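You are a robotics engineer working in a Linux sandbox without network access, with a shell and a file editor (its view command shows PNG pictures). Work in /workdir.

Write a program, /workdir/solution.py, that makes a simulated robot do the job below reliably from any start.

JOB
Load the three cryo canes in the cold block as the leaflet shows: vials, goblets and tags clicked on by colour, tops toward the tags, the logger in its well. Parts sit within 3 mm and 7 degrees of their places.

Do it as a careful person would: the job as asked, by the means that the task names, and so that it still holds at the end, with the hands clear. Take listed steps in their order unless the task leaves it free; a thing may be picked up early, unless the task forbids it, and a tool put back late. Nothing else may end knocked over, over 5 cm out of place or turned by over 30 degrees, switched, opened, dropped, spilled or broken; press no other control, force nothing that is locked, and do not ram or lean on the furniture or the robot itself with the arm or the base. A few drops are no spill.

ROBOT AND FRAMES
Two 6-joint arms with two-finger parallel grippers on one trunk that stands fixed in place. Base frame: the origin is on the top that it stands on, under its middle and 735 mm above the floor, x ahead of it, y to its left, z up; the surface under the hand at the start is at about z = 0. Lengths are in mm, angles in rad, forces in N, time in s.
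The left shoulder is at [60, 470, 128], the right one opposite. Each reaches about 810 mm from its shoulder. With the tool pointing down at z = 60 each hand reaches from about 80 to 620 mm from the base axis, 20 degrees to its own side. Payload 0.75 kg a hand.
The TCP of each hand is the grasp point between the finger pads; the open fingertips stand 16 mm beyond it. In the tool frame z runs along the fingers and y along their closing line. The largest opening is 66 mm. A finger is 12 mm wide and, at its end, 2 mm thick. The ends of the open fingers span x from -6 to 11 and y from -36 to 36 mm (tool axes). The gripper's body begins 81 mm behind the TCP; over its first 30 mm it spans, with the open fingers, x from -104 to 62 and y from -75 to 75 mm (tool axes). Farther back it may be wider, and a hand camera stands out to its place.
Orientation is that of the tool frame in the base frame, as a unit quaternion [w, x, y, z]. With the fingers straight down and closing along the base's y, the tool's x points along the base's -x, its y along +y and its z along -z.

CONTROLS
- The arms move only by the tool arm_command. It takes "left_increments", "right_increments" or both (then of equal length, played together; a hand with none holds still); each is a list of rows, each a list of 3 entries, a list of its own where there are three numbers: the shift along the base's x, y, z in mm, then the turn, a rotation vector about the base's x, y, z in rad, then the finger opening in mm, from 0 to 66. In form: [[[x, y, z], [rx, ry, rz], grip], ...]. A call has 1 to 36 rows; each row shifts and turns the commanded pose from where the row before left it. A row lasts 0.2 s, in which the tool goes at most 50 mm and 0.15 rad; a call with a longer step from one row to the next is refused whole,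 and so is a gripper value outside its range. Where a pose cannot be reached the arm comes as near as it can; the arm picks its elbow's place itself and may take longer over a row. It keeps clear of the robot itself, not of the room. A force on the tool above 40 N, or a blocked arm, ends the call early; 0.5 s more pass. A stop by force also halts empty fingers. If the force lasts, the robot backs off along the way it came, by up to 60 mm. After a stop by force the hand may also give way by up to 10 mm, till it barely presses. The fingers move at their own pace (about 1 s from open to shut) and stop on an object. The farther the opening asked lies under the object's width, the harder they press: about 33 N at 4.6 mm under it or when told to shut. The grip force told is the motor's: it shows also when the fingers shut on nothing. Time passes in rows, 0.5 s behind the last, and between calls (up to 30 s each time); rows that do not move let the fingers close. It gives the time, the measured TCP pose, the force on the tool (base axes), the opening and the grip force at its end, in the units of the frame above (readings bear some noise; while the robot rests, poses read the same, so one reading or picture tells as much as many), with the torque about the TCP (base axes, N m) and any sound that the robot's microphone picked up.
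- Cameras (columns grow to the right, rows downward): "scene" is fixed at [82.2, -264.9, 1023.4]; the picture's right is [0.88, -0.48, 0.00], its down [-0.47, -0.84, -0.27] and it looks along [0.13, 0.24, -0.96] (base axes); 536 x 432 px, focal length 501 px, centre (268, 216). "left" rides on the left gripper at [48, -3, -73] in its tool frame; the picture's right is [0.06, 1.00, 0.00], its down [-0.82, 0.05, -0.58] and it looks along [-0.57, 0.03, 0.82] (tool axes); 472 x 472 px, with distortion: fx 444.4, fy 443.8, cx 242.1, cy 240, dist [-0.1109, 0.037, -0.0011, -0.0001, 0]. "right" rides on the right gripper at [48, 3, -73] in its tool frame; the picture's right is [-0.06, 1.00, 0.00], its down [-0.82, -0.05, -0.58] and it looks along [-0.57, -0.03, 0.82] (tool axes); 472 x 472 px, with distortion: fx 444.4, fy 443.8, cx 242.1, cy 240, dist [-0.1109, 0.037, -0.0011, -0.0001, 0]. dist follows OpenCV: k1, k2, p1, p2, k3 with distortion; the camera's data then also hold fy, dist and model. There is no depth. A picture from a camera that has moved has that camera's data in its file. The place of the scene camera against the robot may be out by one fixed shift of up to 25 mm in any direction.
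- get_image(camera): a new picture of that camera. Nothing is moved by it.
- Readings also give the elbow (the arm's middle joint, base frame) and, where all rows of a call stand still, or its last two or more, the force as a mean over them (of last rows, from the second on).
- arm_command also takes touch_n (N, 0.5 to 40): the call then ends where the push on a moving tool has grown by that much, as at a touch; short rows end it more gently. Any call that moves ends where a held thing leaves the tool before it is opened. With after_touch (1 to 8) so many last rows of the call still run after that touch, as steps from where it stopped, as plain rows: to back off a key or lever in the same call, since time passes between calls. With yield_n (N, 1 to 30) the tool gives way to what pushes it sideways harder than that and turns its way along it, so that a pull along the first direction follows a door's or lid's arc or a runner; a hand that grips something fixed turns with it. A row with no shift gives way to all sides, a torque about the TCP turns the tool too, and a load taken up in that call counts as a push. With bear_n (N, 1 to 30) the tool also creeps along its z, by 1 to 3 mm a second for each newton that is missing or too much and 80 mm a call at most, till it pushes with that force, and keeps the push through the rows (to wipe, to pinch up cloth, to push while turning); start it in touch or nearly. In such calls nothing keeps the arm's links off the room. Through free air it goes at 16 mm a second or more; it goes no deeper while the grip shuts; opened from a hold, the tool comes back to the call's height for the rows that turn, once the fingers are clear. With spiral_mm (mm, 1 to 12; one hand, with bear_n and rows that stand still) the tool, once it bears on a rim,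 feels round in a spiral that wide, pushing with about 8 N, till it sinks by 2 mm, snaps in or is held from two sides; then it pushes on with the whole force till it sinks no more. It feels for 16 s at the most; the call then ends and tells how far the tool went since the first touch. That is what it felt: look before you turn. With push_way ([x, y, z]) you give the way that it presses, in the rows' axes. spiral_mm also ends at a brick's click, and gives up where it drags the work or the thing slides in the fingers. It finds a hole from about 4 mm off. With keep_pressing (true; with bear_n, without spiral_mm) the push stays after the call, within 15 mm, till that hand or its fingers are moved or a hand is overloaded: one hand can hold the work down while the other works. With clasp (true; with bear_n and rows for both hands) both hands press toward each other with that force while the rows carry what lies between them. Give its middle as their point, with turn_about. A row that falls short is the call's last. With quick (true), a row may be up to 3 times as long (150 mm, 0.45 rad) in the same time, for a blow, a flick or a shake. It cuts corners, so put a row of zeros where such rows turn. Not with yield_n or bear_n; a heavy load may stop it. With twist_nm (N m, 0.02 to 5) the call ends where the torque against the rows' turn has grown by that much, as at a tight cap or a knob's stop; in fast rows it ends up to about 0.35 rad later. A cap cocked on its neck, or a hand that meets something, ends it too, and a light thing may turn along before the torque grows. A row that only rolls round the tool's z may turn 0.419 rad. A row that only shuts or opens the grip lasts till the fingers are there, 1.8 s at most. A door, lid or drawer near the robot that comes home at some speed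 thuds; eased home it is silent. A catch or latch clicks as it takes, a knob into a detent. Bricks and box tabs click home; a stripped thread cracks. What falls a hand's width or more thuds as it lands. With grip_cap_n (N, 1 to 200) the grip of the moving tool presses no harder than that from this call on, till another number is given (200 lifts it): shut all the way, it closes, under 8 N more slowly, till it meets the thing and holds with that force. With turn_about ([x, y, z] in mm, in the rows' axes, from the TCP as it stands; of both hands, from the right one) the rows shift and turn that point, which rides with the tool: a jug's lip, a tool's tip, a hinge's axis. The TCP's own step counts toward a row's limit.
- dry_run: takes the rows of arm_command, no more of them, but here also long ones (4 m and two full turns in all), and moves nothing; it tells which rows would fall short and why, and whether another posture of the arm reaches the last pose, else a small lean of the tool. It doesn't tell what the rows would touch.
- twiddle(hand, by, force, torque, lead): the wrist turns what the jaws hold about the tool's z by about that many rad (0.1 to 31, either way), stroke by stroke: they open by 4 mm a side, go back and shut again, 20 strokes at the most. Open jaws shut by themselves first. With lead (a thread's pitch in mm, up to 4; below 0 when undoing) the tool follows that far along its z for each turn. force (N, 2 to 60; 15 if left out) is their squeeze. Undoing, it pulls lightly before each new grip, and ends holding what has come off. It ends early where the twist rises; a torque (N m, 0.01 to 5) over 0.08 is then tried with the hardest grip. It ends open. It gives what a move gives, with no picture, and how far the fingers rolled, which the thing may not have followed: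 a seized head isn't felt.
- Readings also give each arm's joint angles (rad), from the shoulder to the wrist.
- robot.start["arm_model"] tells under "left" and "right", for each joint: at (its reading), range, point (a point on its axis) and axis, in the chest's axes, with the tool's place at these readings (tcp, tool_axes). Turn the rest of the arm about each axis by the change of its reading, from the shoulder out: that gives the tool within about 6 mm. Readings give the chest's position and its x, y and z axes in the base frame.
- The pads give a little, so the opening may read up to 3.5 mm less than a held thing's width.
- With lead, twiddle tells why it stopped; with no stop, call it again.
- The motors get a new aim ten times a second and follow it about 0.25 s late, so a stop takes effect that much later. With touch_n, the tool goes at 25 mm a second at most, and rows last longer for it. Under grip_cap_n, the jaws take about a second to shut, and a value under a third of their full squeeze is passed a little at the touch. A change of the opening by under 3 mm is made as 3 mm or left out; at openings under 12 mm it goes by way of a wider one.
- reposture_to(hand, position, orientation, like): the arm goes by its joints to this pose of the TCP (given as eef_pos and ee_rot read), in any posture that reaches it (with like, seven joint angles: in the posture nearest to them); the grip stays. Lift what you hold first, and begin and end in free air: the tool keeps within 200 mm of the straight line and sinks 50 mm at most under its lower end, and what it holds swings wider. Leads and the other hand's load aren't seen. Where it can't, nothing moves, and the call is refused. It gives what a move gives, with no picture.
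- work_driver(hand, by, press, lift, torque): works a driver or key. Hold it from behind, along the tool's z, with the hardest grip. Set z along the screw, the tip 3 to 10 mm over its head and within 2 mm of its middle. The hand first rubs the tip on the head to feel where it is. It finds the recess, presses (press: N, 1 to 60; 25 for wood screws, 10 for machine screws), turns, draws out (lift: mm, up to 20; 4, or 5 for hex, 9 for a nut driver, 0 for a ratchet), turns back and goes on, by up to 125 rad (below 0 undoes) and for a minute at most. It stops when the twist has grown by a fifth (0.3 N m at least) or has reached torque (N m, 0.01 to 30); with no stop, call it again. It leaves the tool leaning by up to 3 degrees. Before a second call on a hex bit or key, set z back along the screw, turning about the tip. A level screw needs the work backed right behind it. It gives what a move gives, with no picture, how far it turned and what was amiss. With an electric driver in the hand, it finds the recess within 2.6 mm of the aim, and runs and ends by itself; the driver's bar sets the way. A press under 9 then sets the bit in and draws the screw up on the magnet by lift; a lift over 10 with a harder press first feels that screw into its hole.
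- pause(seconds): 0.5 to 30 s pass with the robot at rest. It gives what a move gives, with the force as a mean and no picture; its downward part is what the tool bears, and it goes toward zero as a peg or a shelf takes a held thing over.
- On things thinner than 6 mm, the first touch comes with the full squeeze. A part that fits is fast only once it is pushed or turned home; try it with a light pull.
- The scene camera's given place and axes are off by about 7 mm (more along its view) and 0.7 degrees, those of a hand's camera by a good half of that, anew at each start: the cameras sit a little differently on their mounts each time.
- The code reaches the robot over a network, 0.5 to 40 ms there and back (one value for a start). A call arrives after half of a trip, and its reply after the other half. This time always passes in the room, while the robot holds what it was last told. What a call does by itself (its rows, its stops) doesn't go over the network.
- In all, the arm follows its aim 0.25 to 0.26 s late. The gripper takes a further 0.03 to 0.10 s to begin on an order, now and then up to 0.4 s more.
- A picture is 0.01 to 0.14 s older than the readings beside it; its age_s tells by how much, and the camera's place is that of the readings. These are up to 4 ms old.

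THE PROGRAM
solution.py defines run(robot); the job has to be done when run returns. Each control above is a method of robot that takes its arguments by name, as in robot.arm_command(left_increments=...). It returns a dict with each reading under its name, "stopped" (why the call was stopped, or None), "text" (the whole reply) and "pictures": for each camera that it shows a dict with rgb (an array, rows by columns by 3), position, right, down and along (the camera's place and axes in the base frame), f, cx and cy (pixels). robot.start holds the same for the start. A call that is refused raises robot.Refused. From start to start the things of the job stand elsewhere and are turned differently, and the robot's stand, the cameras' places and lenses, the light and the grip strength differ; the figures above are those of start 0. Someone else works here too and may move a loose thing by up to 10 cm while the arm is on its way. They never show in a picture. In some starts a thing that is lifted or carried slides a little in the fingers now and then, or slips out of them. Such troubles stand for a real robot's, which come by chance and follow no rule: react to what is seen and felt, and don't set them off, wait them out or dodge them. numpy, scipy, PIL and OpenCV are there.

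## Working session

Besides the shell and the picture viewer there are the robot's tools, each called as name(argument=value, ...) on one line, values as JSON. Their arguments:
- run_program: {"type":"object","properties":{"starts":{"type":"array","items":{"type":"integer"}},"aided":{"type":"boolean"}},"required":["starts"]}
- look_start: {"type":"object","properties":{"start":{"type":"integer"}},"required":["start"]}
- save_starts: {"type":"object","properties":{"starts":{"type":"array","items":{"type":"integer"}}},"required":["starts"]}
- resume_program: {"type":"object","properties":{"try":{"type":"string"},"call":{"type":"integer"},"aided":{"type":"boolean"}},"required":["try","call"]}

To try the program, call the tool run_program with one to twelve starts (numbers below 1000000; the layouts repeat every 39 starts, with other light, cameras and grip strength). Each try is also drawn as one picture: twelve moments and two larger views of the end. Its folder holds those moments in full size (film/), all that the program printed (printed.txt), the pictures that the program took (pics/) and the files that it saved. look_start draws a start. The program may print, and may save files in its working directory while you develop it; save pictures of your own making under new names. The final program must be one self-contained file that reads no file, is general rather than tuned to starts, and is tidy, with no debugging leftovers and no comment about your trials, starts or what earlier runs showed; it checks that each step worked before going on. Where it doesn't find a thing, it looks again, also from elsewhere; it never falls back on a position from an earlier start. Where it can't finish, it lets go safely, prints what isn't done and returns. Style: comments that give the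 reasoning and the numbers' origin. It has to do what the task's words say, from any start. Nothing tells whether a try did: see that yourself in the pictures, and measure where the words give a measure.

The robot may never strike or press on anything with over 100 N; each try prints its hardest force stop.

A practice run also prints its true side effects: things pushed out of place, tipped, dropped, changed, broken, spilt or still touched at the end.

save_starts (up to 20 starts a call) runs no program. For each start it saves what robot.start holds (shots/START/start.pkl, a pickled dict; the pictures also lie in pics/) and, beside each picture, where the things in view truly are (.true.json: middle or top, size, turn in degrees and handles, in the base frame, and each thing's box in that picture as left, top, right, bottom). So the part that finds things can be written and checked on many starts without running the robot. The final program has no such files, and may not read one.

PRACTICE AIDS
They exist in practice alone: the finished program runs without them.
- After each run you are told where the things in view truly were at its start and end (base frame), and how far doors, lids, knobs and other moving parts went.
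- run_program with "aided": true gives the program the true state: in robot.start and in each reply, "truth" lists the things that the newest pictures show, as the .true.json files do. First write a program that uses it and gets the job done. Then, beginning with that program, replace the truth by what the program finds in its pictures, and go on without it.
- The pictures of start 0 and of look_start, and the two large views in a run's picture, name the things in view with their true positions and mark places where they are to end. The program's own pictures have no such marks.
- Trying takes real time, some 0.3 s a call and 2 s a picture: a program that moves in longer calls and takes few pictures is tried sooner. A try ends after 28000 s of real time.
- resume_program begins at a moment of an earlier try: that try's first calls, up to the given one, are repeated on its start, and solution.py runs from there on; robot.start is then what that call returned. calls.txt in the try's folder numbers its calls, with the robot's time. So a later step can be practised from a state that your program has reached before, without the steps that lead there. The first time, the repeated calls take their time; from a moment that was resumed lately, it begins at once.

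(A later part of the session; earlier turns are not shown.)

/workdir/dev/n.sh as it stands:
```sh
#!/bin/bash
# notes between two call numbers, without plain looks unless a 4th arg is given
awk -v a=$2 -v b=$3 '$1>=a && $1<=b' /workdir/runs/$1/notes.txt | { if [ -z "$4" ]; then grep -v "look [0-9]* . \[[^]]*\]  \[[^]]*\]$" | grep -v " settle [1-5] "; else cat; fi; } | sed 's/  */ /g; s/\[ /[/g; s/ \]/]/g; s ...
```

```bash
cd /workdir; cat src/40_see.py
```

```text
# ---------------------------------------------------------------- matching shapes to pictures

class Picture:
    def __init__(self, data):
        self.height, self.width = data['rgb'].shape[:2]
        self.focal = np.array([data['f'], data.get('fy', data['f'])], float)
        self.centre = np.array([data['cx'], data['cy']]) - 0.5
        self.distortion = np.array(data.get('dist', np.zeros(5)), float)
        u, _, vt = np.linalg.svd(np.stack([data['right'], data['down'], data['along']], 1))
        self.pose = pose(data['position'], u @ vt)
        self.image = cv2.GaussianBlur(data['rgb'].astype(np.float32), (0, 0), 0.7)
        self.hidden = np.zeros((self.height, self.width), bool)
        self.hues = None
        self.located = False  # whether the camera was placed by the kit in view
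        self.load_score = 0.0  # share of the held part's edges that were found

    def hide_robot(self):
        """Leave out the robot: it is nearly black, and reaches in from the picture's border."""
        level = self.image.max(2)
        dark = (level < 0.26 * np.percentile(level, 92)).astype(np.uint8)
        _, labels, stats, _ = cv2.connectedComponentsWithStats(
            cv2.morphologyEx(dark, cv2.MORPH_OPEN, np.ones((5, 5), np.uint8)))
        robot = np.isin(np.arange(len(stats)), np.r_[labels[[0, -1]].ravel(), labels[:, [0, -1]].ravel()])
        robot &= stats[:, cv2.CC_STAT_AREA] > 1500
        robot[0] = False
        self.hidden = cv2.dilate(robot[labels].astype(np.uint8), np.ones((9, 9), np.uint8)) > 0

    def cover(self, points, margin):
        """The pixels within so many of the convex outline of these points."""
        mask = np.zeros((self.height, self.width), np.uint8)
        cv2.fillConvexPoly(mask, cv2.convexHull(np.rint(self.project(points)).astype(np.int32)), 1)
        return cv2.dilate(mask, np.ones((2 * margin + 1,) * 2, np.uint8)) > 0

    def grid(self, step):
        return np.stack(np.meshgrid(np.arange(0, self.width, step), np.arange(0, self.height, step)), -1)

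    def sort_hues(self, bodies):
        """Give each pixel one of HUES, after taking out the light's colour as the bare bench shows it."""
        logs = np.log(self.image + 8)
        pixels = self.grid(12).reshape(-1, 2)
        depth, material, _, _ = cast(self.pose[:3, 3], self.rays(pixels), bodies)
        bare = self.shows(pixels) & (depth < 1200) & np.isin(material, [MATERIAL[m] for m in ('table', 'mat', 'steel')])
        if bare.sum() > 20:
            logs -= np.median(self.at(logs, pixels[bare]) - np.log(SHADES[material[bare], 0] + 8), axis=0)
        # Chroma is counted from midway between the mat's and the table's, which lie 0.11 apart.
        redness, blueness = logs[..., 0] - logs[..., 1] + 0.05, logs[..., 2] - logs[..., 1] - 0.01
        strength, angle = np.hypot(redness, blueness), np.degrees(np.arctan2(blueness, redness))
        level = np.exp(logs.max(2))
        coloured = strength > 0.12 + 8 / level
        reddish = coloured & (np.abs(angle) < 35)
        self.hues = np.select([reddish & (strength > 0.53), reddish, coloured & (angle > 90) & (angle < 165),
                               coloured & (np.abs(angle + 80) < 30), coloured & (angle < -110), level < 68,
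                               self.image[..., 0] > 246], [RED, PINK, BLUE, YELLOW, GREEN, BLACK, GLARE], GREY)

    def grain(self, point):
        """Millimetres per pixel at that point."""
        return np.linalg.norm(point - self.pose[:3, 3]) / self.focal[0]

    def project(self, points):
        local = (np.asarray(points, float) - self.pose[:3, 3]) @ self.pose[:3, :3]
        xy = np.clip(local[..., :2] / np.maximum(local[..., 2:], 1e-3), -1.3, 1.3)
        x, y = xy[..., 0], xy[..., 1]
        k1, k2, p1, p2, k3 = self.distortion
        r2 = x * x + y * y
        scale = 1 + r2 * (k1 + r2 * (k2 + r2 * k3))
        return np.stack([x * scale + 2 * p1 * x * y + p2 * (r2 + 2 * x * x),
                         y * scale + p1 * (r2 + 2 * y * y) + 2 * p2 * x * y], -1) * self.focal + self.centre

    def rays(self, pixels):
        matrix = np.r_[np.c_[np.diag(self.focal), self.centre], [[0, 0, 1]]]
        xy = cv2.undistortPoints(np.asarray(pixels, float).reshape(-1, 1, 2), matrix, self.distortion)[:, 0]
        return unit(np.c_[xy, np.ones(len(xy))] @ self.pose[:3, :3].T)

    def on_level(self, pixels, z):
        rays = self.rays(pixels)
        return self.pose[:3, 3] + rays * (z - self.pose[2, 3]) / np.minimum(rays[:, 2:], -1e-3)

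    def at(self, layer, pixels):
        """The layer's values at the nearest pixels."""
        return layer[np.clip(np.rint(pixels[..., 1]), 0, self.height - 1).astype(int),
                     np.clip(np.rint(pixels[..., 0]), 0, self.width - 1).astype(int)]

    def shows(self, pixels, margin=3):
        inside = ((pixels > margin) & (pixels < np.array([self.width, self.height]) - 1 - margin)).all(-1)
        return inside & ~self.at(self.hidden, pixels)

    def sample(self, pixels):
        pixels = pixels.astype(np.float32)
        return cv2.remap(self.image, pixels[..., 0], pixels[..., 1], cv2.INTER_LINEAR,
                         borderMode=cv2.BORDER_REPLICATE)


def cast(eye, rays, bodies):
    """Distance, material, normal and body (-1: the table) of what each ray meets first."""
    depth = eye[2] / np.maximum(-rays[:, 2], 1e-6)
    material, normal = np.full(len(rays), MATERIAL['table']), np.tile([0, 0, 1.0], (len(rays), 1))
    owner = np.full(len(rays), -1)
    for index, body in enumerate(bodies):
        middle = apply(body.pose, body.shape.bounds.mean(0)) - eye
        reach = np.linalg.norm(np.diff(body.shape.bounds, axis=0)) / 2
        near = np.flatnonzero(middle @ middle - (rays @ middle) ** 2 < reach ** 2)
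        if len(near):
            far, made_of, facing = body.shape.cast(apply(inverse(body.pose), eye), rays[near] @ body.pose[:3, :3])
            first = far < depth[near]
            near = near[first]
            depth[near], material[near], owner[near] = far[first], made_of[first], index
            normal[near] = facing[first] @ body.pose[:3, :3].T
    return depth, material, normal, owner


class Outline:
    """Points on the model's visible edges, with the step in colour expected across each."""

    def __init__(self, points, tangents, owners, steps, signed):
        self.points, self.tangents, self.owners, self.steps, self.signed = points, tangents, owners, steps, signed

    @classmethod
    def of(cls, picture, bodies, used, shortest):
        eye, rows = picture.pose[:3, 3], []
        for body in used:
            edges = body.shape.edges(apply(inverse(body.pose), eye))
            edges = edges[edges[:, 6] >= shortest]
            rows.append(np.c_[apply(body.pose, edges[:, :3]), edges[:, 3:6] @ body.pose[:3, :3].T,
                              np.full(len(edges), bodies.index(body))])
        rows = np.concatenate(rows)
        rows = rows[picture.shows(picture.project(rows[:, :3])) & ((rows[:, :3] - eye) @ picture.pose[:3, 2] > 20)]
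        if not len(rows):
            return None
        points, tangents, owners = rows[:, :3], rows[:, 3:6], rows[:, 6].astype(int)
        pixels, distance = picture.project(points), np.linalg.norm(points - eye, axis=1)
        along = picture.project(points + 0.1 * tangents) - pixels
        across = unit(along)[:, ::-1] * [-1, 1]
        rays = picture.rays(np.r_[pixels - 0.6 * across, pixels, pixels + 0.6 * across])
        depth, material, normal, owner = (a.reshape(3, len(points), *a.shape[1:]) for a in cast(eye, rays, bodies))
        shade = SHADES[material, (normal[..., 2] < 0.9).astype(int)]
        step = shade[2] - shade[0]
        light = step.mean(1, keepdims=True)
        # Between two materials the hue is trusted more than the brightness, which shadows upset.
        coloured = np.linalg.norm(step - light, axis=1) > 25
        same = material[0] == material[2]
        steps = unit(np.where((coloured & ~same)[:, None], step - 0.9 * light, step))
        # Shade can make either of two things of one colour the darker.
        alike = (HUE_OF[material[0]] == HUE_OF[material[2]]) & (HUE_OF[material[0]] != GREY)
        signed = same | ~alike & (coloured | (np.abs(light[:, 0]) > 60))
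        keep = ((depth[1] > distance - 0.5) & (np.linalg.norm(step, axis=1) > 20)
                & ((owner[0] == owners) | (owner[2] == owners))
                & (np.linalg.norm(along, axis=1) > 0.04 * picture.focal[0] / distance))
        return cls(points[keep], tangents[keep], owners[keep], steps[keep], signed[keep]) if keep.any() else None

    def probe(self, picture, reach):
        """Edges in the picture within reach pixels across each point.

        Returns the pixels that a point moves across its edge per mm along each axis, and the
        offsets and strengths (0 to 1) of the picture's edges, in steps of half a pixel.
        """
        pixels = picture.project(self.points)
        along = unit(picture.project(self.points + 0.1 * self.tangents) - pixels)
        across = along[:, ::-1] * [-1, 1]
        slopes = np.stack([((picture.project(self.points + 0.1 * axis) - pixels) * across).sum(1) * 10
                           for axis in np.eye(3)], 1)
        line = pixels[:, None] + np.arange(-reach - 1, reach + 1.01, 0.5)[None, :, None] * across[:, None]
        colours = sum(picture.sample(line + aside * along[:, None]) for aside in (-1.5, 0, 1.5)) / 3
        values = np.einsum('nsc,nc->ns', colours, self.steps)
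        rise = (values[:, 4:] - values[:, :-4]) / 2
        rise = np.where(self.signed[:, None], rise, 0.8 * np.abs(rise)) * picture.shows(line[:, 2:-2], 1)
        before, here, after = rise[:, :-2], rise[:, 1:-1], rise[:, 2:]
        fine = np.clip(0.5 * (before - after) / np.minimum(before - 2 * here + after, -1e-6), -0.5, 0.5)
        offsets = (np.arange(1, rise.shape[1] - 1) + fine) / 2 - reach
        peak = (here >= before) & (here > after) & (here > 2)
        return slopes, offsets, peak * np.abs(here) / (np.abs(here) + 6)


RANDOM = np.random.default_rng(0)


def best_shift(J, strengths, reach, so_far, boldness):
    """Annealed sampling for the step, in standard deviations, that lays most edges on edges."""
    some = RANDOM.permutation(len(J))[:500]
    J, strengths = J[some], strengths[some]
    row_starts = np.arange(len(J)) * strengths.shape[1]
    gains, axes = np.linalg.eigh(J.T @ J / len(J))
    best = np.zeros((1, len(so_far)))
    for stage, pixels in enumerate(np.geomspace(reach / 2, 0.8, 9)):
        blur = max(1.0, pixels / 3)
        merit = gaussian_filter1d(maximum_filter1d(strengths, int(2 * blur) * 2 + 1, axis=1), 2 * blur, axis=1)
        merit -= 0.5 * merit.mean(1, keepdims=True)
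        merit[:, [0, -1]] = 0
        scatter = np.minimum(boldness * (0.5 if stage else 1.2), pixels / np.sqrt(np.maximum(gains, 1e-9)))
        count = 2500 if stage < 2 and reach > 20 else 600
        trials = np.r_[best, best[RANDOM.integers(len(best), size=count)]
                       + RANDOM.standard_normal((count, len(so_far))) * scatter @ axes.T]
        columns = np.clip(np.rint((trials @ J.T + reach) * 2 - 1), 0, merit.shape[1] - 1).astype(np.int32)
        scores = merit.ravel()[columns + row_starts].mean(1) - 0.002 * ((trials + so_far) ** 2).sum(1)
        best = trials[np.argsort(-scores)[:40 if stage < 5 else 10]]
    return best[0]


class Match:
    """Moves the camera and bodies in doubts (thing: covariance) till the model's edges fit the picture's.

    score is the share of edge points that found an edge, cov each moved thing's new covariance.
    """

    def __init__(self, picture, bodies, used, doubts, outline=None):
        self.score, self.count, self.cov, self.scores = 0.0, 0, dict(doubts), {}
        movers = list(doubts)
        starts = [thing.pose.copy() for thing in movers]
        root = np.linalg.cholesky(block_diag(*doubts.values()) + 1e-12 * np.eye(6 * len(movers)))
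        outline = outline or (lambda shortest: Outline.of(picture, bodies, used, shortest))

        def sensitivity(edges, slopes):
            return np.hstack([np.c_[slopes, np.cross(edges.points - thing.pose[:3, 3], slopes)]
                              * (-1 if thing is picture else (edges.owners == bodies.index(thing))[:, None])
                              for thing in movers]) @ root

        edges = outline(0)
        if edges is None:
            return
        # Search as widely as the doubts call for; wide searches go by the long edges only.
        unsure = np.median(np.linalg.norm(sensitivity(edges, edges.probe(picture, 1)[0]), axis=1))
        reaches = [r for r, least in ((70, 11), (30, 5), (14, 0)) if unsure >= least] + [5, 3]
        total = np.zeros(len(root))
        for stage, reach in enumerate(reaches):
            if stage or reach > 30:
                edges = (reach > 30 and outline(18)) or outline(0)
                if edges is None:
                    return
            slopes, offsets, strengths = edges.probe(picture, reach)
            J, each = sensitivity(edges, slopes), np.arange(len(slopes))
            step = best_shift(J, strengths, reach, total, 0.4 if stage else 1.0) if reach > 10 else 0 * total
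            for width in (2.0, 1.5, 1.0, 1.0, 0.7, 0.7)[2 if reach < 4 else 0:]:
                misses = offsets - (J @ step)[:, None]
                pick = each, (strengths * np.exp(-0.5 * (misses / (1.5 * width)) ** 2)).argmax(1)
                weights = 0.5 * strengths[pick] / (1 + (misses[pick] / width) ** 2) ** 2
                information = J.T @ (J * weights[:, None]) + np.eye(len(total))
                step = np.linalg.solve(information, J.T @ (weights * offsets[pick]) - total)
            total += step
            for thing, start, shift in zip(movers, starts, (root @ total).reshape(-1, 6)):
                thing.pose = nudge(start, shift)
        found = (strengths[pick] > 0) & (np.abs(offsets[pick] - J @ step) < 1.3)
        self.score, self.count, self.edges, self.found = found.mean(), found.sum(), edges, found
        self.scores = {bodies[i]: found[edges.owners == i].mean() for i in set(edges.owners) if i >= 0}
        cov = root @ np.linalg.inv(information) @ root.T
        self.cov = {thing: cov[6 * k:6 * k + 6, 6 * k:6 * k + 6] for k, thing in enumerate(movers)}


def find_mount(picture, tcp, opening):
    """The camera's pose on the hand, from the outline of the open fingers in its picture.

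    The given place is some mm off. The fingers' edges were measured in the hand cameras' pictures.
    """
    lines = []
    for s in (-1, 1):
        near, far = np.array([4.9, s * opening / 2, 0]), np.array([-4.93, s * opening / 2, 0])
        outer = near + [0, s * 2.12, 0]
        for a, b in ((outer + 30 * np.array([0.201, s * 0.429, -1]), outer), (near, far),
                     (far, far + 45 * np.array([-0.365, s * 0.101, -1]))):
            line = Shape.line(a + 0.08 * (b - a), b - 0.08 * (b - a), np.linalg.norm(b - a) / 22)
            lines.append(np.c_[line[:, :3], s * line[:, 3:6]])
    lines = np.concatenate(lines)

    def outline(_):
        seen = lines[picture.shows(picture.project(lines[:, :3]))]
        return Outline(seen[:, :3], seen[:, 3:], np.full(len(seen), -1), unit(np.ones((len(seen), 3))),
                       np.ones(len(seen), bool))

    given, tries = inverse(tcp @ TIP) @ picture.pose, []
    for _ in range(4):
        picture.pose = given.copy()
        tries.append((Match(picture, [], [], {picture: spread(4, 0.4)}, outline).score, picture.pose))
    return max(tries, key=lambda t: t[0])


def racked_canes():
    return [Part('cane', colour, pose((RACK_X, y, RAIL_TOP))) for colour, y in RACK.items()]


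def find_kit(picture, degrees):
    """Score and pose of the kit in the frame of the picture's given pose, whose turn is that much in doubt.

    The three canes on their rails are long stripes of red, blue and green. A view from above is
    searched for these at every turn, and the best places are tried with the edges of the whole kit.
    """
    cell, origin = 4.0, np.array([-200.0, -900.0])
    xs, ys = np.meshgrid(origin[0] + cell * np.arange(275), origin[1] + cell * np.arange(450), indexing='ij')
    pixels = picture.project(np.stack([xs, ys, np.full(xs.shape, RAIL_TOP + 3)], -1))
    logs = np.log(picture.sample(pixels) + 15) * picture.shows(pixels)[..., None]
    layers = {colour: np.clip(logs[..., c] - np.delete(logs, c, -1).max(-1), 0, 0.3).astype(np.float32)
              for colour, c in (('red', 0), ('green', 1), ('blue', 2))}
    middle = np.array([RACK_X, RACK['red'], 0])
    offsets = cell * np.stack(np.meshgrid(*[np.arange(-48, 49)] * 2, indexing='ij'), -1)
    places = []
    for yaw in np.radians(np.arange(-180, 180, 3)):
        local = offsets @ rot_z(yaw)[:2, :2]
        score = 0
        for colour, layer in layers.items():
            aside = np.abs(local[..., 1] + middle[1] - RACK[colour])
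            stripe = (np.abs(local[..., 0]) < 145) & (aside < 10)
            around = (np.abs(local[..., 0]) < 175) & (aside < 28) & ~stripe
            kernel = (stripe / stripe.sum() - around / around.sum()).astype(np.float32)
            score = score + np.sqrt(np.maximum(cv2.filter2D(layer, -1, kernel), 0))
        place = origin + cell * np.array(np.unravel_index(score.argmax(), score.shape))
        places.append((score.max(), pose(np.r_[place, 0], rot_z(yaw)) @ pose(-middle)))
    given, bodies, tries = picture.pose, [KIT, LEAFLET] + racked_canes(), []
    for _, kit in sorted(places, key=lambda p: -p[0])[:4]:
        picture.pose = inverse(kit) @ given
        # The kit lies flat on the table; what is in doubt is its place and turn, seen from the camera.
        swing = np.r_[np.cross([0, 0, 1], picture.pose[:3, 3] - middle), 0, 0, 1] * np.radians(2)
        doubt = spread(12, degrees) + np.outer(swing, swing)
        score = Match(picture, bodies, [KIT] + bodies[2:], {picture: doubt}).score
        found = given @ inverse(picture.pose)
        level = pose(np.r_[apply(found, middle)[:2], 0], rot_z(np.arctan2(found[1, 0], found[0, 0])))
        tries.append((score, level @ pose(-middle), picture.pose))
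    score, kit, picture.pose = max(tries, key=lambda t: t[0])
    return score, kit



def find_leaflet(picture):
    """The leaflet, placed by the two sides of its darkest panel, 72 and 196 mm right of its middle."""
    middles, steps = np.arange(-35.0, 36), []
    for side, inward in ((-72, -1), (-196, 1)):
        ys = middles[:, None, None] + side + inward * np.array([[-7, -5, -3], [3, 5, 7]])
        points = np.stack(np.broadcast_arrays(2, ys[..., None], np.arange(28, 82, 3)), -1)
        pixels = picture.project(apply(LEAFLET.pose, points))
        levels = np.log(picture.sample(pixels.reshape(-1, 18, 2)).mean(-1) + 8).reshape(points.shape[:-1]).mean(2)
        steps.append(np.percentile((levels[:, 0] - levels[:, 1]) * picture.shows(pixels).all((1, 2)), 25, axis=1))
    scores = gaussian_filter1d(np.min(steps, axis=0), 2)
    return leaflet(middles[scores.argmax()], 6) if scores.max() > 0.15 else LEAFLET
```

```bash
cd /workdir; cat src/50_find.py; cat dev/wrap.py
```

```text
# ---------------------------------------------------------------- finding the parts

WORK_AREA = np.array([[20, -620], [640, 620]])  # the mat and as far round it as a part may get
COARSEST = 1.0  # mm per pixel at which a part can still be told


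def ground(points, bodies):
    """Height of what lies under each point."""
    eye = np.r_[points[:, :2].mean(0), 1e5]
    rays = unit(np.c_[points[:, :2], np.zeros(len(points))] - eye)
    return eye[2] + cast(eye, rays, bodies)[0] * rays[:, 2]


def resting(part, bodies):
    """The part's pose when it is let down on the bodies where it is; loose round parts would roll from under it."""
    bodies = [body for body in bodies if not isinstance(body, Part) or body.seat or body.kind == 'cane']
    middle, (low, high) = part.pose[:3, 3], part.shape.bounds[:, part.long_axis]
    if part.stands:
        disc = middle + 0.6 * part.radius * np.array([[1, 0, 0], [-1, 0, 0], [0, 1, 0], [0, -1, 0], [0, 0, 0]])
        return pose(np.r_[middle[:2], np.median(ground(disc, bodies)) + high],
                    rot_x(0 if part.pose[2, 2] > 0 else np.pi))
    along, aside = np.linspace(low + 2, high - 2, 2 * int(high / 2.5)), np.array([-0.3, 0, 0.3]) * part.radius
    points = np.stack(np.broadcast_arrays(along[:, None], aside, 0), -1) @ rot_z(part.heading()).T + middle
    belly = 0 if part.kind == 'cane' else np.sqrt(part.radius ** 2 - aside ** 2)
    heights = (ground(points.reshape(-1, 3), bodies).reshape(-1, 3) + belly).max(1)
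    # It lies on the two points, one each side of its middle, that hold the middle highest.
    back, front = along < 0, along >= 0
    slopes = (heights[front] - heights[back, None]) / (along[front] - along[back, None])
    middles = heights[front] - slopes * along[front]
    best = np.unravel_index((middles - 1e-3 * np.abs(slopes)).argmax(), middles.shape)
    return part.laid(np.r_[middle[:2], middles[best]], part.heading(), np.clip(slopes[best], -0.35, 0.35))


class Patch:
    """The hues seen round a place, against those that the other bodies would show there."""

    def __init__(self, picture, others, middle, radius):
        self.picture, self.eye = picture, picture.pose[:3, 3]
        self.step = max(1.0, radius / 45)
        offsets = np.arange(-radius, radius, self.step)
        flat = np.stack(np.meshgrid(offsets, offsets), -1).reshape(-1, 2)
        across = unit(np.cross(middle - self.eye, picture.pose[:3, 0]))
        points = middle + flat @ [across, unit(np.cross(across, middle - self.eye))]
        self.pixels, self.rays = picture.project(points), unit(points - self.eye)
        self.shown = picture.shows(self.pixels) & (self.rays @ picture.pose[:3, 2] > 0.6)
        self.seen = picture.at(picture.hues, self.pixels)
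        self.depth, material, _, _ = cast(self.eye, self.rays, others)
        self.without = AGREE[material, self.seen]

    def draw(self, part):
        """Where the part lies in the patch, where it would be seen, and its material there."""
        depth, material, _ = part.shape.cast(apply(inverse(part.pose), self.eye), self.rays @ part.pose[:3, :3])
        return np.isfinite(depth), (depth < self.depth) & self.shown, material

    def centre_on(self, part, hue, pixel):
        """Shift the part, level, till what it shows of that hue has its middle at the pixel."""
        _, seen, material = self.draw(part)
        seen &= HUE_OF[material] == hue
        if seen.any():
            aim, now = self.picture.on_level([pixel, self.pixels[seen].mean(0)], part.pose[2, 3])
            part.pose[:3, 3] += aim - now

    def weigh(self, part):
        """The mm2 that the part explains, how well its worst hue agrees, and how much of it is in view."""
        covered, seen, material = self.draw(part)
        agree, hues = AGREE[material, self.seen], HUE_OF[material]
        shares = [agree[seen & (hues == hue)].mean() for hue in HUES[:GREY] if np.sum(seen & (hues == hue)) > 15]
        if not shares:
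            return 0.0, 0.0, 0.0
        coloured = covered & (hues != GREY)
        return (agree - self.without)[seen].sum() * self.step ** 2, min(shares), seen[coloured].mean()


def weigh(picture, bodies, part):
    reach = np.abs(part.shape.bounds).max() + 6
    return Patch(picture, [b for b in bodies if b is not part], part.pose[:3, 3], reach).weigh(part)


def slide_goblet(picture, others, goblet):
    """Shift a goblet along itself to where it covers most of its colour; its long edges fit anywhere."""
    # A stretch of it that was left uncovered may have been taken for a tag.
    others = [body for body in others if body.shape is not PART_SHAPES['tag', goblet.colour] or body.seat]
    patch, start = Patch(picture, others, goblet.pose[:3, 3], 130), goblet.pose

    def gain(shift):
        goblet.pose = start @ pose((0, 0, shift))
        # A shift has to gain a quarter of the area that one end sweeps over.
        return patch.weigh(goblet)[0] - abs(shift) * TUBE_RADIUS / 2

    shift = max(range(-69, 70, 3), key=gain)
    goblet.pose = start @ pose((0, 0, shift))
    if abs(shift) > 6:
        goblet.straws = 0.0


def fit(picture, bodies, part, mm=2.5, degrees=5.0):
    """Fit a part that is at rest to the picture's edges; returns the share of its edges found."""
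    others = [b for b in bodies if b is not part]
    if part.kind == 'goblet':
        slide_goblet(picture, others, part)
    for share in (1.0, 0.5):
        part.pose = resting(part, others)
        yaw = degrees * share * 25 / max(25, np.abs(part.shape.bounds).max())
        doubt = spread((mm * share, mm * share, 0.8), (yaw / 3, yaw / 3, yaw))
        match = Match(picture, others + [part], [part], {part: doubt})
    if not part.stands:
        part.pose = part.laid(part.pose[:3, 3], part.heading(), np.arcsin(part.pose[2, part.long_axis]))
    if part.kind == 'goblet':
        turn_to_straws(picture, others, part)
    part.grain = picture.grain(part.pose[:3, 3])
    return match.score


def cane_colour(picture, bodies, cane):
    """For each mm along a cane and beyond: how far it shows the cane's colour (1) or another one (-1)."""
    along, eye = np.arange(-435.0, 436), picture.pose[:3, 3]
    points = apply(cane.pose, [[x, y, STRIP] for y in (-7.4, -3, 3, 7.4) for x in along])
    pixels, rays = picture.project(points), unit(points - eye)
    depth, material, _, _ = cast(eye, rays, [body for body in bodies if body is not cane])
    shown = (picture.shows(pixels) & (rays @ picture.pose[:3, 2] > 0.6)
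             & (depth > np.linalg.norm(points - eye, axis=1) - 3))
    seen = picture.at(picture.hues, pixels)
    gains = (AGREE[MATERIAL[cane.colour + ' cane'], seen] - AGREE[material, seen]) * shown
    return along, gains.reshape(4, -1).mean(0)


def fit_cane(picture, bodies, cane):
    """Fit a cane of which only the line is known; returns the share of its edges found, 0 if no end is in view.

    Its prongs repeat, so edges alone would also fit some centimetres off. It is first slid to where
    it covers most of its colour, and then turned the way in which its prongs fit better.
    """
    fit(picture, bodies, cane, 3.0, 8.0)
    along, gains = cane_colour(picture, bodies, cane)
    shifts, totals = along[145:-145], np.convolve(gains, np.ones(291), 'valid')
    shift = shifts[totals.argmax()]
    pinned = totals.max() - totals[np.abs(shifts - shift) > 10].max() > 2.5
    start, tries = cane.pose @ pose((shift, 0, 0)), []
    for turn in (0, np.pi):
        cane.pose = start @ pose(turn=rot_z(turn))
        edges = fit(picture, bodies, cane, 1.2, 2.0)
        tries.append((edges * (abs((inverse(start) @ cane.pose)[0, 3]) < 5), cane.pose))
    edges, cane.pose = max(tries, key=lambda t: t[0])
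    return edges * pinned


def straws_show(picture, others, at):
    """Evidence for straws on a goblet in this pose: their place is streaked, and brighter than its flanks."""
    eye, axis = picture.pose[:3, 3], at[:3, 2]
    aside = unit(np.cross(axis, eye - apply(at, [0, 0, 52])))
    line = apply(at, [[0, 0, z] for z in (49, 50.5, 52, 53.5, 55)]) + 4 * np.cross(aside, axis)
    points = line[:, None] + np.arange(-7.5, 7.6, 0.5)[:, None] * aside
    pixels = picture.project(points)
    if not picture.shows(pixels).all():
        return 0.0
    levels = np.median(np.log(picture.sample(pixels).min(2) + 8), axis=0)
    streaks = np.median(np.abs(levels[:-6] + levels[6:] - 2 * levels[3:-3]))
    brighter = levels[8:-8].mean() - max(levels[:3].mean(), levels[-3:].mean())
    # Straws make about 0.4 of this measure, a plain background 0, chocks and the like up to 0.2.
    cluttered = np.ptp(cast(eye, unit(points.reshape(-1, 3) - eye), others)[1]) > 0
    return np.clip(streaks + 0.2 * brighter - (0.22 if cluttered else 0.06), -0.06, 0.25)


def turn_to_straws(picture, others, goblet):
    """A goblet's green tube looks the same from both ends, so see at which one the straws are."""
    turned = goblet.pose @ pose((0, 0, -13.8), rot_x(np.pi))
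    here, there = (straws_show(picture, others, at) for at in (goblet.pose, turned))
    goblet.straws += (here - there) / picture.grain(turned[:3, 3]) ** 2
    if goblet.straws < 0:
        goblet.pose, goblet.straws = turned, -goblet.straws


def stray_blobs(picture, bodies, coarsest):
    """Patches of colour that no known body accounts for: hue, pixels and the height under them."""
    step = 1 if picture.grain(np.r_[picture.pose[:2, 3], 0]) > 0.6 else 2
    pixels, eye = picture.grid(step), picture.pose[:3, 3]
    hues = np.where(picture.shows(pixels), picture.at(picture.hues, pixels), GREY)
    # Glare pales stretches of the red cane to pink; a vial's pink is far smaller.
    _, labels, stats, _ = cv2.connectedComponentsWithStats(((hues == RED) | (hues == PINK)).astype(np.uint8))
    large = stats[:, cv2.CC_STAT_AREA] * (step * picture.grain(np.r_[eye[:2], MAT_TOP])) ** 2 > 1200
    if not any(body.shape is PART_SHAPES['cane', 'red'] for body in bodies):
        hues[(hues == PINK) & large[labels]] = RED
    asked = hues < PINK
    if not asked.any():
        return []
    rays = picture.rays(pixels[asked])
    depth, material, _, _ = cast(eye, rays, bodies)
    points, expected, grain = np.zeros((*hues.shape, 3)), np.full(hues.shape, GREY), np.zeros(hues.shape)
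    points[asked], expected[asked] = eye + rays * depth[:, None], HUE_OF[material]
    grain[asked] = depth / picture.focal[0]
    inside = ((points[..., :2] > WORK_AREA[0]) & (points[..., :2] < WORK_AREA[1])).all(2) & (grain < coarsest)
    inside[asked] &= material != MATERIAL['paper']
    blobs = []
    for hue in HUES[:PINK]:
        known = cv2.dilate(((hues == hue) & (expected == hue)).astype(np.uint8), np.ones((7, 7), np.uint8))
        count, labels = cv2.connectedComponents(((hues == hue) & inside & (known == 0)).astype(np.uint8))
        areas = np.bincount(labels.ravel(), (step * grain.ravel()) ** 2)
        blobs += [(areas[k], hue, pixels[labels == k], np.median(points[labels == k, 2]))
                  for k in range(1, count) if (15 if hue == YELLOW else 45) < areas[k] < 7000]
    return [blob[1:] for blob in sorted(blobs, key=lambda blob: -blob[0])]


def guesses(picture, bodies, hue, pixels, floor):
    """Parts at rest that might make this blob, each with the pixel to centre it on, if any."""
    points, colour = picture.on_level(pixels, floor + 7), list(HUE)[hue]
    middle = points.mean(0)
    long = np.r_[np.linalg.eigh(np.cov(points[:, :2].T))[1][:, 1], 0]
    ends = np.percentile((points - middle) @ long, [0.5, 99.5])
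    # Each option is a kind, a turn, and a point of its axis that lies at a given pixel.
    options = []
    if np.ptp(ends) > 40:
        # Only one end of a long thing may be in view, so each end is tried.
        for way, (kind, reach) in itertools.product((1, -1), (('goblet', (-60, 46)), ('cane', (-145, 145)))):
            options += [(kind, np.arctan2(*way * long[1::-1]), at, picture.project(middle + end * long))
                        for at, end in zip(reach[::way], ends)]
    if np.ptp(ends) < 70:
        # Two caps that touch make one long blob, so its ends are tried as well as its middle.
        spots = [middle + (end - 6 * np.sign(end)) * long for end in ends if np.ptp(ends) > 26 and hue != YELLOW]
        for pixel in [pixels.mean(0)] + [picture.project(spot) for spot in spots]:
            for kind, at, step in (('vial', 18, 12), ('tag', 0, 20), ('logger', 14, 15)):
                options += [(kind, heading, at, pixel) for heading in np.radians(np.arange(0, 360, step))]
            options += [('tag', rot_x(0), 0, pixel), ('tag', rot_x(np.pi), 0, pixel), ('logger', rot_x(0), 14, pixel)]
    for kind, turn, at, pixel in options:
        if (kind, colour) not in STOCK or kind == 'cane' and any(b.shape is PART_SHAPES[kind, colour] for b in bodies):
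            continue
        part = Part(kind, colour, np.eye(4))
        part.pose = part.laid((0, 0, floor + 7), turn) if np.isscalar(turn) else pose((0, 0, floor + 7), turn)
        for settled in (False, True):
            if settled:
                part.pose = resting(part, bodies)
            anchor = part.pose[:3, 3] + at * part.pose[:3, part.long_axis]
            part.pose[:3, 3] += picture.on_level(pixel, anchor[2])[0] - anchor
        yield part, None if kind in ('goblet', 'cane') else pixel


def find_parts(picture, bodies, coarsest):
    """The parts that the picture shows and that are not yet among the bodies."""
    found = []
    for hue, pixels, floor in stray_blobs(picture, bodies, coarsest):
        known, patches, stances = bodies + found, {}, {}
        middle = picture.on_level(pixels, floor + 12).mean(0)
        for part, pixel in guesses(picture, known, hue, pixels, floor):
            reach = {'cane': 260, 'goblet': 110, 'tag': 24}.get(part.kind, 48)
            if reach not in patches:
                patches[reach] = Patch(picture, known, middle, reach)
            if pixel is not None:
                patches[reach].centre_on(part, hue, pixel)
            stance = part.kind, round(part.pose[2, 2])
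            stances.setdefault(stance, []).append((patches[reach].weigh(part)[0], part))
        ranked = sorted((max(tries, key=lambda t: t[0]) for tries in stances.values()), key=lambda t: -t[0])
        # A small blob that is cut off by the fingers or the border could be part of anything.
        cut = not picture.shows(pixels[:, None] + [[4, 0], [-4, 0], [0, 4], [0, -4]]).all()
        verdicts = []
        for gain, part in ranked[:4]:
            if gain > max(25, 0.5 * ranked[0][0]):
                edges = fit_cane(picture, known, part) if part.kind == 'cane' else fit(picture, known, part, 3.0, 8.0)
                gain, agree, in_view = weigh(picture, known, part)
                sure = (in_view > {'cane': 0.4, 'goblet': 0.45}.get(part.kind, 0.7) and gain > 40 and agree > 0.5
                        and edges > 0.3 and not (cut and part.kind == 'tag'))
                # Blur widens every blob, which favours the fatter guess; the unusual must do better.
                unusual = part.kind == 'cane' or part.kind in ('tag', 'logger') and part.pose[2, 2] < 0.7
                verdicts.append((gain * (1 + edges) * (0.8 if unusual else 1), sure, part))
        if verdicts:
            _, sure, part = max(verdicts, key=lambda verdict: verdict[0])
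            found += [part] * bool(sure)
    return found

import pickle, time, traceback, sys, builtins
np.set_printoptions(precision=1, suppress=True, linewidth=250)
LOG = []; LASTPIC = [None]; NOTES = open('notes.txt', 'w'); CALLS = [0]; CLOCK = [0]; SUM = []; DY = [0]; LOOKS = [0]
def say(*a): builtins.print(CALLS[0], *a, file=NOTES, flush=True)
JOB = []; DUMPS = [0]
class Dump(pickle.Pickler):
    def persistent_id(s, o):
        if isinstance(o, type) and globals().get(o.__name__) is o and o.__module__ == Job.__module__: return ('g', o.__name__)
        if o is KIT or o is LEAFLET or o is WALLS: return ('g', 'KIT' if o is KIT else 'WALLS' if o is WALLS else 'LEAFLET')
        if isinstance(o, Recorder): return ('g', None)
        if isinstance(o, Shape): return next((('s', k) for k, v in PART_SHAPES.items() if v is o), None)
        if isinstance(o, dict) and 'pictures' in o: return ('g', None)
def dump():
    DUMPS[0] += 1
    if DUMPS[0] <= 8:
        try: Dump(open(f'state_{CALLS[0]}.pkl', 'wb')).dump(JOB[0])
        except Exception as e: say('dump failed', e)
def print(*a): dump(); say('!!', *a); SUM.append(str(CALLS[0]) + ' ' + ' '.join(map(str, a)).replace('the held thing left the tool', 'DROP').replace('stopped in row', '')[:62])
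class Recorder:
    def __init__(s, robot): s.robot = robot; s.start = robot.start; s.Refused = robot.Refused
    def __getattr__(s, name):
        def call(**k):
            r = getattr(s.robot, name)(**k); CALLS[0] += 1; CLOCK[0] = r.get('clock', CLOCK[0])
            e = {a: b for a, b in r.items() if a != 'pictures'}
            if name == 'get_image': LASTPIC[0] = e
            LOG.append(dict(kind='call', name=name, args=k, r=e, n=CALLS[0]))
            if r.get('stopped'): say('   STOPPED', r['stopped'], '|', [l for l in r['text'].split('\n') if ':' not in l or len(l) > 90])
            if r.get('heard'): say('   heard', r['heard'])
            return r
        return call
def true_of(part):
    c = [np.array(x['centre']) - [0, DY[0], 6 * (part.kind == 'cane')] - part.pose[:3, 3] for x in (LASTPIC[0] or {}).get('truth') or [] if x['name'].split()[-1] == part.kind]
    return min(c, key=np.linalg.norm) if c else ''
def hook(cls, name, after=None, before=None):
    old = getattr(cls, name)
    def new(self, *a, **k):
        pre = before(self, *a, **k) if before else None
        r = old(self, *a, **k)
        if after: after(self, r, pre, *a, **k)
        return r
    setattr(cls, name, new)
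def after_look(self, p, pre, arm, focus=None):
    before, known = pre; DY[0] = round(-self.calibration.base[1, 3] / 50) * 50
    LOG.append(dict(kind='look', name=arm.name, pose=p.pose, score=float(p.located), q=arm.q, mount=arm.mount, opening=arm.opening, n=CALLS[0], dy=DY[0],
                    parts=[(x.kind, x.colour, x.pose.copy(), bool(x.seat)) for x in self.parts], load=arm.load and (arm.load.kind, arm.load.colour, arm.load.pose.copy())))
    say('      look', LOOKS[0], arm.name[0], arm.hand()[:3, 3].round(), '' if p.located else 'UNLOCATED', gap(arm.hand(), before)[:3],
        *(['hold', round(p.load_score, 2), arm.hold[:3, 3], np.degrees(np.arcsin(arm.hold[:3, arm.load.long_axis].clip(-1, 1))), true_of(arm.load)] if arm.load else []),
        *['+%s%s' % (x, x.pose[:3, 3].round()) for x in self.parts if x not in known], *['-%s%s' % (x, x.pose[:3, 3].round()) for x in known if x not in self.parts])
    LOOKS[0] += 1
hook(Job, 'prepare', lambda self, *a: say('leaflet', self.bench.leaflet is not LEAFLET and self.bench.leaflet.pose[1, 3]))
hook(Job, '__init__', lambda self, *a: JOB.append(self))
hook(Bench, 'look', after_look, lambda self, arm, focus=None: (arm.hand(), list(self.parts)))
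hook(Arm, 'settle', lambda self, e, n, *a, **k: CALLS[0] > n and say('      settle', CALLS[0] - n, round(e, 1), gap(self.hand(), a[0])[:3]), lambda *a, **k: CALLS[0])
hook(Arm, 'send', lambda self, *a, **k: LOG.append(dict(kind='sent', name=self.name, command=self.command.copy(), q=self.q.copy(), n=CALLS[0])))
hook(Arm, 'press', lambda self, r, pre, f: say('   press', f, 'calls', CALLS[0] - pre[0], 'F', self.force, 'clicked' * self.clicked, 'moved', gap(self.hand(), pre[1])[:3], 'at', self.load and (self.hand() @ self.hold)[:3, 3]), lambda self, f: (CALLS[0], self.hand()))
hook(Bench, 'sighting', lambda self, r, pre, p, part: r[0] and say('   sighting', part, r[1] is not None and gap(r[1], part.seat.pose) * [1, 1, 1, 57, 57, 57]))
hook(Job, 'tamp', lambda self, r, pre, seat: print(seat, 'tamped', seat.done))
hook(Job, 'choose', lambda self, r, t, seat: say('==', seat, seat.pose[:2, 3].round(), r[0].arm.name, 'from', r[0].part.pose[:3, 3].round(), 'cost', round(r[0].cost, 1), 'direct' if r[1] else 'RELAY %s' % r[0].end[:3, 3].round(), r[0].grip[:3, 3], round(r[0].opening),
     'lean', [round(np.degrees(np.arccos(min(1, -(at @ r[0].grip)[2, 2])))) for at in (r[0].start, r[0].end)], 't', round(CLOCK[0]), round(time.process_time() - t, 1)), lambda *a: time.process_time())
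_work = work if 'work' in globals() else run
def run(robot):
    t = time.time(); c = time.process_time()
    try: _work(Recorder(robot))
    except Exception: traceback.print_exc(file=NOTES); builtins.print(traceback.format_exc()[-200:])
    finally:
        NOTES.flush(); pickle.dump(LOG, open('log.pkl', 'wb')); builtins.print('real', round(time.time() - t), 'cpu', round(time.process_time() - c), 'calls', CALLS[0], SUM[:14])
```

```bash
cd /workdir; W=200 dev/n.sh 023_start103 625 684; echo; W=200 dev/n.sh 023_start105 625 682
```

```text
637 look 121 r [277. 82. 69.] [-0.6 0.3 0.6] hold 0.88 [-1.7 0. -2.2] [82.9 -0.1 7.1] [0.1 1.9 0.9]
639 look 122 r [277. 83. 49.] [0.1 -0. 0.1] hold 0.75 [-2.6 0. -1.8] [83.2 -0. 6.8] [-0.5 1.8 1.2]
641 look 123 r [277. 82. 45.] [-0. -0.1 0.1] hold 0.8 [-3.7 0. -1.6] [83.9 -0.1 6.1] [-0.1 3.7 1.7]
649 press 8.0 calls 3 F [6.1 16.5 13.5] moved [-1. -2. -3.9] at [276.9 79.1 38.]
652 STOPPED stopped in row 4 (right hand): the force on the tool passed its limit at 40 N (the readings are from after the stop)
658 sighting green goblet [2.2 -0.3 0.1 -0.1 0. 0.1]
658 sighting green cane [-0.4 -0.5 -0.1 0. -0.3 -0.1]
666 press 8.0 calls 0 F [1.6 -3.5 13.4] moved [0. 0. 0.] at None
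670 press 34.0 calls 4 F [-1.3 -0.9 32.8] moved [-0. -0.2 -0.1] at None
673 press 8.0 calls 0 F [0.9 -1.9 11.2] moved [0. 0. 0.] at None
680 press 34.0 calls 7 F [-1.8 0.7 35.5] moved [-0.4 -0.6 -0.3] at None
682 !! green goblet no. 1: it did not click

643 look 116 r [278. 79. 65.] [0.3 0.6 -0.5] hold 0.95 [0.5 -0.2 -3.5] [-89.6 -0.1 -0.4] [-0.3 -1.2 1.7]
645 look 117 r [277. 78. 47.] [-0.1 -0. 0.2] hold 0.85 [-0. -0.1 -3.2] [-89.7 -0.1 -0.3] [-0.7 -1.8 1.8]
647 look 118 r [277. 79. 45.] [-0.1 -0.3 -0.2] hold 0.82 [-0.5 0.1 -3.4] [-89.3 -0.2 0.6] [0.4 -1.8 1.5]
648 press 8.0 calls 0 F [1.2 2.5 10.1] moved [0. 0. 0.] at [276.3 78.7 37.7]
655 press 34.0 calls 7 F [2.1 5. 33.3] moved [-0.8 -1.6 -4.] at [275.6 77.1 33.6]
661 sighting green goblet [0. -1.7 -0.5 -0.8 -0. -0.2]
661 sighting green cane [-0.3 -0.8 -0.2 -0. 0.4 0.]
666 press 8.0 calls 0 F [-0.6 -1.1 8.6] moved [0. 0. 0.] at None
670 press 34.0 calls 4 F [-0.5 0.4 34.5] moved [-0.3 0.2 -0.4] at None
673 press 8.0 calls 0 F [-2.5 -4.2 9.5] moved [0. 0. 0.] at None
678 press 34.0 calls 5 F [2.5 6. 36.3] moved [-0.2 0.1 -0.5] at None
680 !! green goblet no. 1: it did not click
682 == green goblet no. 1 [277. 79.] right from [277. 79. 38.] cost 4.1 RELAY [400. 20. 14.] [2.8 0. 0.] 26 lean [0, 0] t 1082 1.9
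```

```bash
cd /workdir; for r in 101 102 103 104 105 106 107 108; do echo "-- $r"; awk '/== green goblet/{f=1} /== (red|blue|green) (tag|vial)|== logger/{f=0} f' runs/023_start$r/notes.txt | grep -E "hold|heard|!!|press 34" | sed 's/  */ /g; s/\[ /[/g; s/ \]/]/g' | awk '{ if ($2=="look") { n=split($0,a,"hold"); print $1,$3,$7, a[2] } else print }' | cut -c1-110 | head -24; done
```

```text
-- 101
675 131 72.]  0.95 [-1.8 -0.1 -2.6] [-89.6 -0.4 0.2] [0.3 -1.1 0.3]
677 132 50.]  0.92 [-2.7 -0.1 -2.4] [-88.9 -0.4 1.] [0.1 -2.1 1.1]
682 133 46.]  0.95 [-3. -0. -2.3] [-88.7 -0.3 1.2] [0.5 -2.9 1.3]
685 heard snap
685 press 34.0 calls 1 F [-0.8 -1.2 17.4] clicked moved [0.1 0.3 0.] at [278. 80. 36.6]
711 !! green goblet no. 2: DROP injected
1062 !! green goblet no. 2: it was not found
1453 !! green goblet no. 2: it was not found
-- 102
1252 !! green goblet no. 1: DROP injected
1272 102 66.]  0.89 [1.5 0.4 -5.3] [88.8 -0.4 -1.1] [-0.7 -0.4 -0.3]
1274 103 44.]  0.91 [1.4 -0.3 -5.1] [88.5 -0.1 -1.5] [0.6 -0.9 -0.5]
1276 104 46.]  0.9 [0.6 -0.2 -5.3] [87.6 -0.2 -2.4] [0.7 0.2 -0.4]
1278 heard snap
1278 press 34.0 calls 1 F [-0.2 -0.4 15.3] clicked moved [0.1 -0.4 -0.1] at [276.3 79.6 38.3]
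1300 108 67.]  0.87 [-7.3 -0.1 -4.1] [-89.5 -0.4 0.2] [-0. -2.1 0.8]
1302 109 45.]  0.88 [-6.9 -0.2 -4.2] [-89.4 -0.5 -0.3] [-0.5 -1.3 0.9]
1305 110 47.]  0.94 [-6.5 -0.2 -4.5] [-89.5 -0.5 -0.1] [-0.2 -1.1 -0.2]
1312 heard snap
1312 press 34.0 calls 1 F [-0.4 -1.3 15.9] clicked moved [-0.1 -0. -0.1] at [276.1 -46.6 37.5]
-- 103
637 121 69.]  0.88 [-1.7 0. -2.2] [82.9 -0.1 7.1] [0.1 1.9 0.9]
639 122 49.]  0.75 [-2.6 0. -1.8] [83.2 -0. 6.8] [-0.5 1.8 1.2]
641 123 45.]  0.8 [-3.7 0. -1.6] [83.9 -0.1 6.1] [-0.1 3.7 1.7]
670 press 34.0 calls 4 F [-1.3 -0.9 32.8] moved [-0. -0.2 -0.1] at None
680 press 34.0 calls 7 F [-1.8 0.7 35.5] moved [-0.4 -0.6 -0.3] at None
682 !! green goblet no. 1: it did not click
702 128 64.]  0.82 [0.2 0.1 -3.3] [88.8 0.1 -1.2] [1.3 1.1 0.5]
725 132 66.]  0.92 [1.2 -0.1 -5.5] [89.4 0.1 -0.6] [-0.2 -1.2 -1.2]
727 133 45.]  0.79 [1.5 0. -5.3] [88.6 -0. -1.4] [0.5 -2.4 -1.5]
732 134 46.]  0.78 [0.9 0.1 -5.5] [89. -0.2 -1.] [-0.1 -1.5 -1.3]
744 heard snap
744 press 34.0 calls 1 F [-2.5 2.3 15.8] clicked moved [-0.1 0. -0.1] at [276.8 80. 39.2]
776 138 72.]  0.89 [-0.3 -0. -1.4] [-89.5 -0.2 0.4] [-0.5 0.3 -1.1]
778 139 50.]  0.88 [-0.3 -0. -1.5] [-89.4 -0.4 0.5] [0.2 0.2 -1.3]
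780 140 47.]  0.75 [-0.2 -0.1 -1.5] [-89.6 -0.1 0.4] [-0.6 -0.7 -0.4]
783 heard snap
783 press 34.0 calls 2 F [1.7 6.6 23.] clicked moved [0.3 -0. -0.5] at [277.3 -48.1 37.8]
-- 104
557 95 66.]  0.85 [-0.4 0.1 -2.5] [81.9 0. 8.1] [-0.1 -1.2 -0.3]
559 96 47.]  0.91 [0.2 -0.1 -2.4] [81.3 0.5 8.7] [-0.2 -1. -0.2]
561 97 46.]  0.86 [0.3 -0.1 -3.4] [82.6 0.1 7.4] [0.6 -0.8 -1.2]
566 heard snap
566 press 34.0 calls 2 F [3.4 9.8 27.2] clicked moved [0.2 -0. -0.1] at [276.8 79.1 38.6]
585 101 66.]  0.72 [0.3 -0.2 -2.7] [89.1 0.3 0.8] [0.6 0.2 1.3]
587 102 46.]  0.83 [-0.1 -0.2 -2.9] [89.6 0.4 0.2] [0.5 1. 0.1]
588 103 46.]  0.83 [-0.1 0.1 -3.3] [89.1 -0.7 -0.6] [-0.3 1.1 0.1]
595 heard snap
595 press 34.0 calls 0 F [3.4 5.8 11.8] clicked moved [0. 0. 0.] at [276.8 -49. 36.8]
-- 105
643 116 65.]  0.95 [0.5 -0.2 -3.5] [-89.6 -0.1 -0.4] [-0.3 -1.2 1.7]
645 117 47.]  0.85 [-0. -0.1 -3.2] [-89.7 -0.1 -0.3] [-0.7 -1.8 1.8]
647 118 45.]  0.82 [-0.5 0.1 -3.4] [-89.3 -0.2 0.6] [0.4 -1.8 1.5]
655 press 34.0 calls 7 F [2.1 5. 33.3] moved [-0.8 -1.6 -4.] at [275.6 77.1 33.6]
670 press 34.0 calls 4 F [-0.5 0.4 34.5] moved [-0.3 0.2 -0.4] at None
678 press 34.0 calls 5 F [2.5 6. 36.3] moved [-0.2 0.1 -0.5] at None
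680 !! green goblet no. 1: it did not click
695 123 64.]  0.97 [-0.9 -0.1 -5.5] [-88.5 -0. 1.5] [-0.2 -0.5 1.3]
716 127 66.]  0.97 [-0.9 0. -4.8] [-89. -0.4 1.] [-0.2 -1.1 -0.4]
718 128 45.]  0.89 [-0.6 0.2 -4.4] [-89.7 -0.3 0.2] [0.5 -0.4 0.1]
719 129 45.]  0.88 [-0.9 0.2 -4.6] [-89.2 -0.1 0.8] [0.4 -0.6 -0.7]
722 heard snap
722 press 34.0 calls 1 F [1.8 3.9 13.] clicked moved [0. 0.1 -0.1] at [276.8 79.4 37.6]
743 133 66.]  0.95 [-2.4 -0.2 -4.3] [-89. 0.2 -1.] [-0.5 -1.1 1.3]
745 134 47.]  0.91 [-2.6 -0.2 -4.5] [-89.4 0.3 -0.5] [-0.3 -0.7 0.8]
747 135 45.]  0.89 [-3. 0.1 -5.] [-89.3 0. 0.7] [-0.7 -1.1 0.7]
750 heard snap
750 press 34.0 calls 1 F [0.9 2.7 12.1] clicked moved [-0.1 -0. -0.1] at [276.8 -49.5 37.]
-- 106
490 !! green goblet no. 1: DROP injected
519 93 66.]  0.88 [-20.6 -0.1 1.1] [-75. -0.1 15.] [-0.3 0.3 0.9]
521 94 46.]  0.87 [-20.3 -0.2 0.6] [-74.7 0.1 15.3] [0.3 0.5 -0.1]
527 95 47.]  0.88 [-20.5 -0. 0.9] [-74.9 -0.2 15.1] [0.4 -0.3 0.5]
534 heard snap
534 press 34.0 calls 1 F [5.3 13.8 19.4] clicked moved [-0.3 -0.2 0.] at [277.4 79.1 37.7]
553 99 67.]  0.91 [0. -0.1 -3.5] [-89.6 -0.2 0.3] [0.2 -0.8 0.5]
555 100 47.]  0.86 [-0.5 0.1 -3.9] [-88.5 -0.4 1.4] [0.2 -1.4 0.4]
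559 101 45.]  0.85 [-0.2 -0. -3.6] [-89.3 -0.3 0.7] [0.2 -0.7 0.6]
564 heard snap
564 press 34.0 calls 1 F [0.8 -0.3 16.8] clicked moved [-0.6 0.8 -0.2] at [276.8 -47.9 37.]
-- 107
555 96 65.]  0.94 [-1.7 -0. -3.9] [-82.2 -0. 7.8] [0.1 -1.1 0.8]
557 97 43.]  0.91 [-1.9 0.1 -3.9] [-82. -0. 8.] [-0.4 -1.3 1.1]
560 98 45.]  0.91 [-1.9 0.1 -4.4] [-81.4 -0.2 8.6] [-0.6 -1.3 -0.3]
564 heard snap
564 press 34.0 calls 2 F [-1.3 0.8 20.3] clicked moved [0.1 -0.7 -1.3] at [276. 78.7 36.3]
622 102 68.]  0.62 [-0.8 -0.1 -2.7] [-81.2 1.6 -8.7] [-0.2 -0.1 -1.1]
624 103 50.]  0.61 [-1.6 0. -2.7] [-79.3 -0.7 -10.6] [-0.2 -1.1 -0.2]
627 104 45.]  0.82 [-2.4 -0.1 -3.] [-76.1 -0.3 -13.9] [-0.3 -1.7 0.2]
634 heard snap
634 press 34.0 calls 1 F [1.2 1.2 19.6] clicked moved [0.3 1.2 -0.3] at [276.3 -46.8 37.]
-- 108
487 89 68.]  0.87 [-0.4 -0.2 -2.3] [81.3 0.4 8.6] [0.6 -1.5 0.9]
489 90 47.]  0.84 [0.1 0. -2.3] [81. 0. 9.] [-0.2 -1. 0.8]
496 91 48.]  0.9 [1.1 -0.1 -2.8] [80.7 0.2 9.3] [-0.2 -2. 0.3]
499 heard snap
499 press 34.0 calls 1 F [3.2 7.3 16.4] clicked moved [-0.1 -0. 0.1] at [276.6 80.5 37.7]
519 !! green goblet no. 2: it lies otherwise than it seemed
546 !! green goblet no. 2: DROP injected
563 100 64.]  0.91 [1.4 -0.2 -4.] [-80.8 0.2 -9.2] [-0.6 -0.2 0.8]
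565 101 49.]  0.94 [1.6 0. -4.7] [-81.5 -0. -8.5] [-0.1 0.1 0.6]
568 102 43.]  0.91 [1.9 -0.1 -5.1] [-81.8 0.1 -8.2] [-0.3 -0.3 -0.2]
573 press 34.0 calls 3 F [-1.4 -6.8 33.5] moved [-0.2 0.4 -0.2] at [276.9 -47.2 37.6]
586 heard snap
586 press 34.0 calls 2 F [3.4 4.1 26.5] clicked moved [-0. -0. 0.1] at None
588 !! green goblet no. 2 tamped True
```

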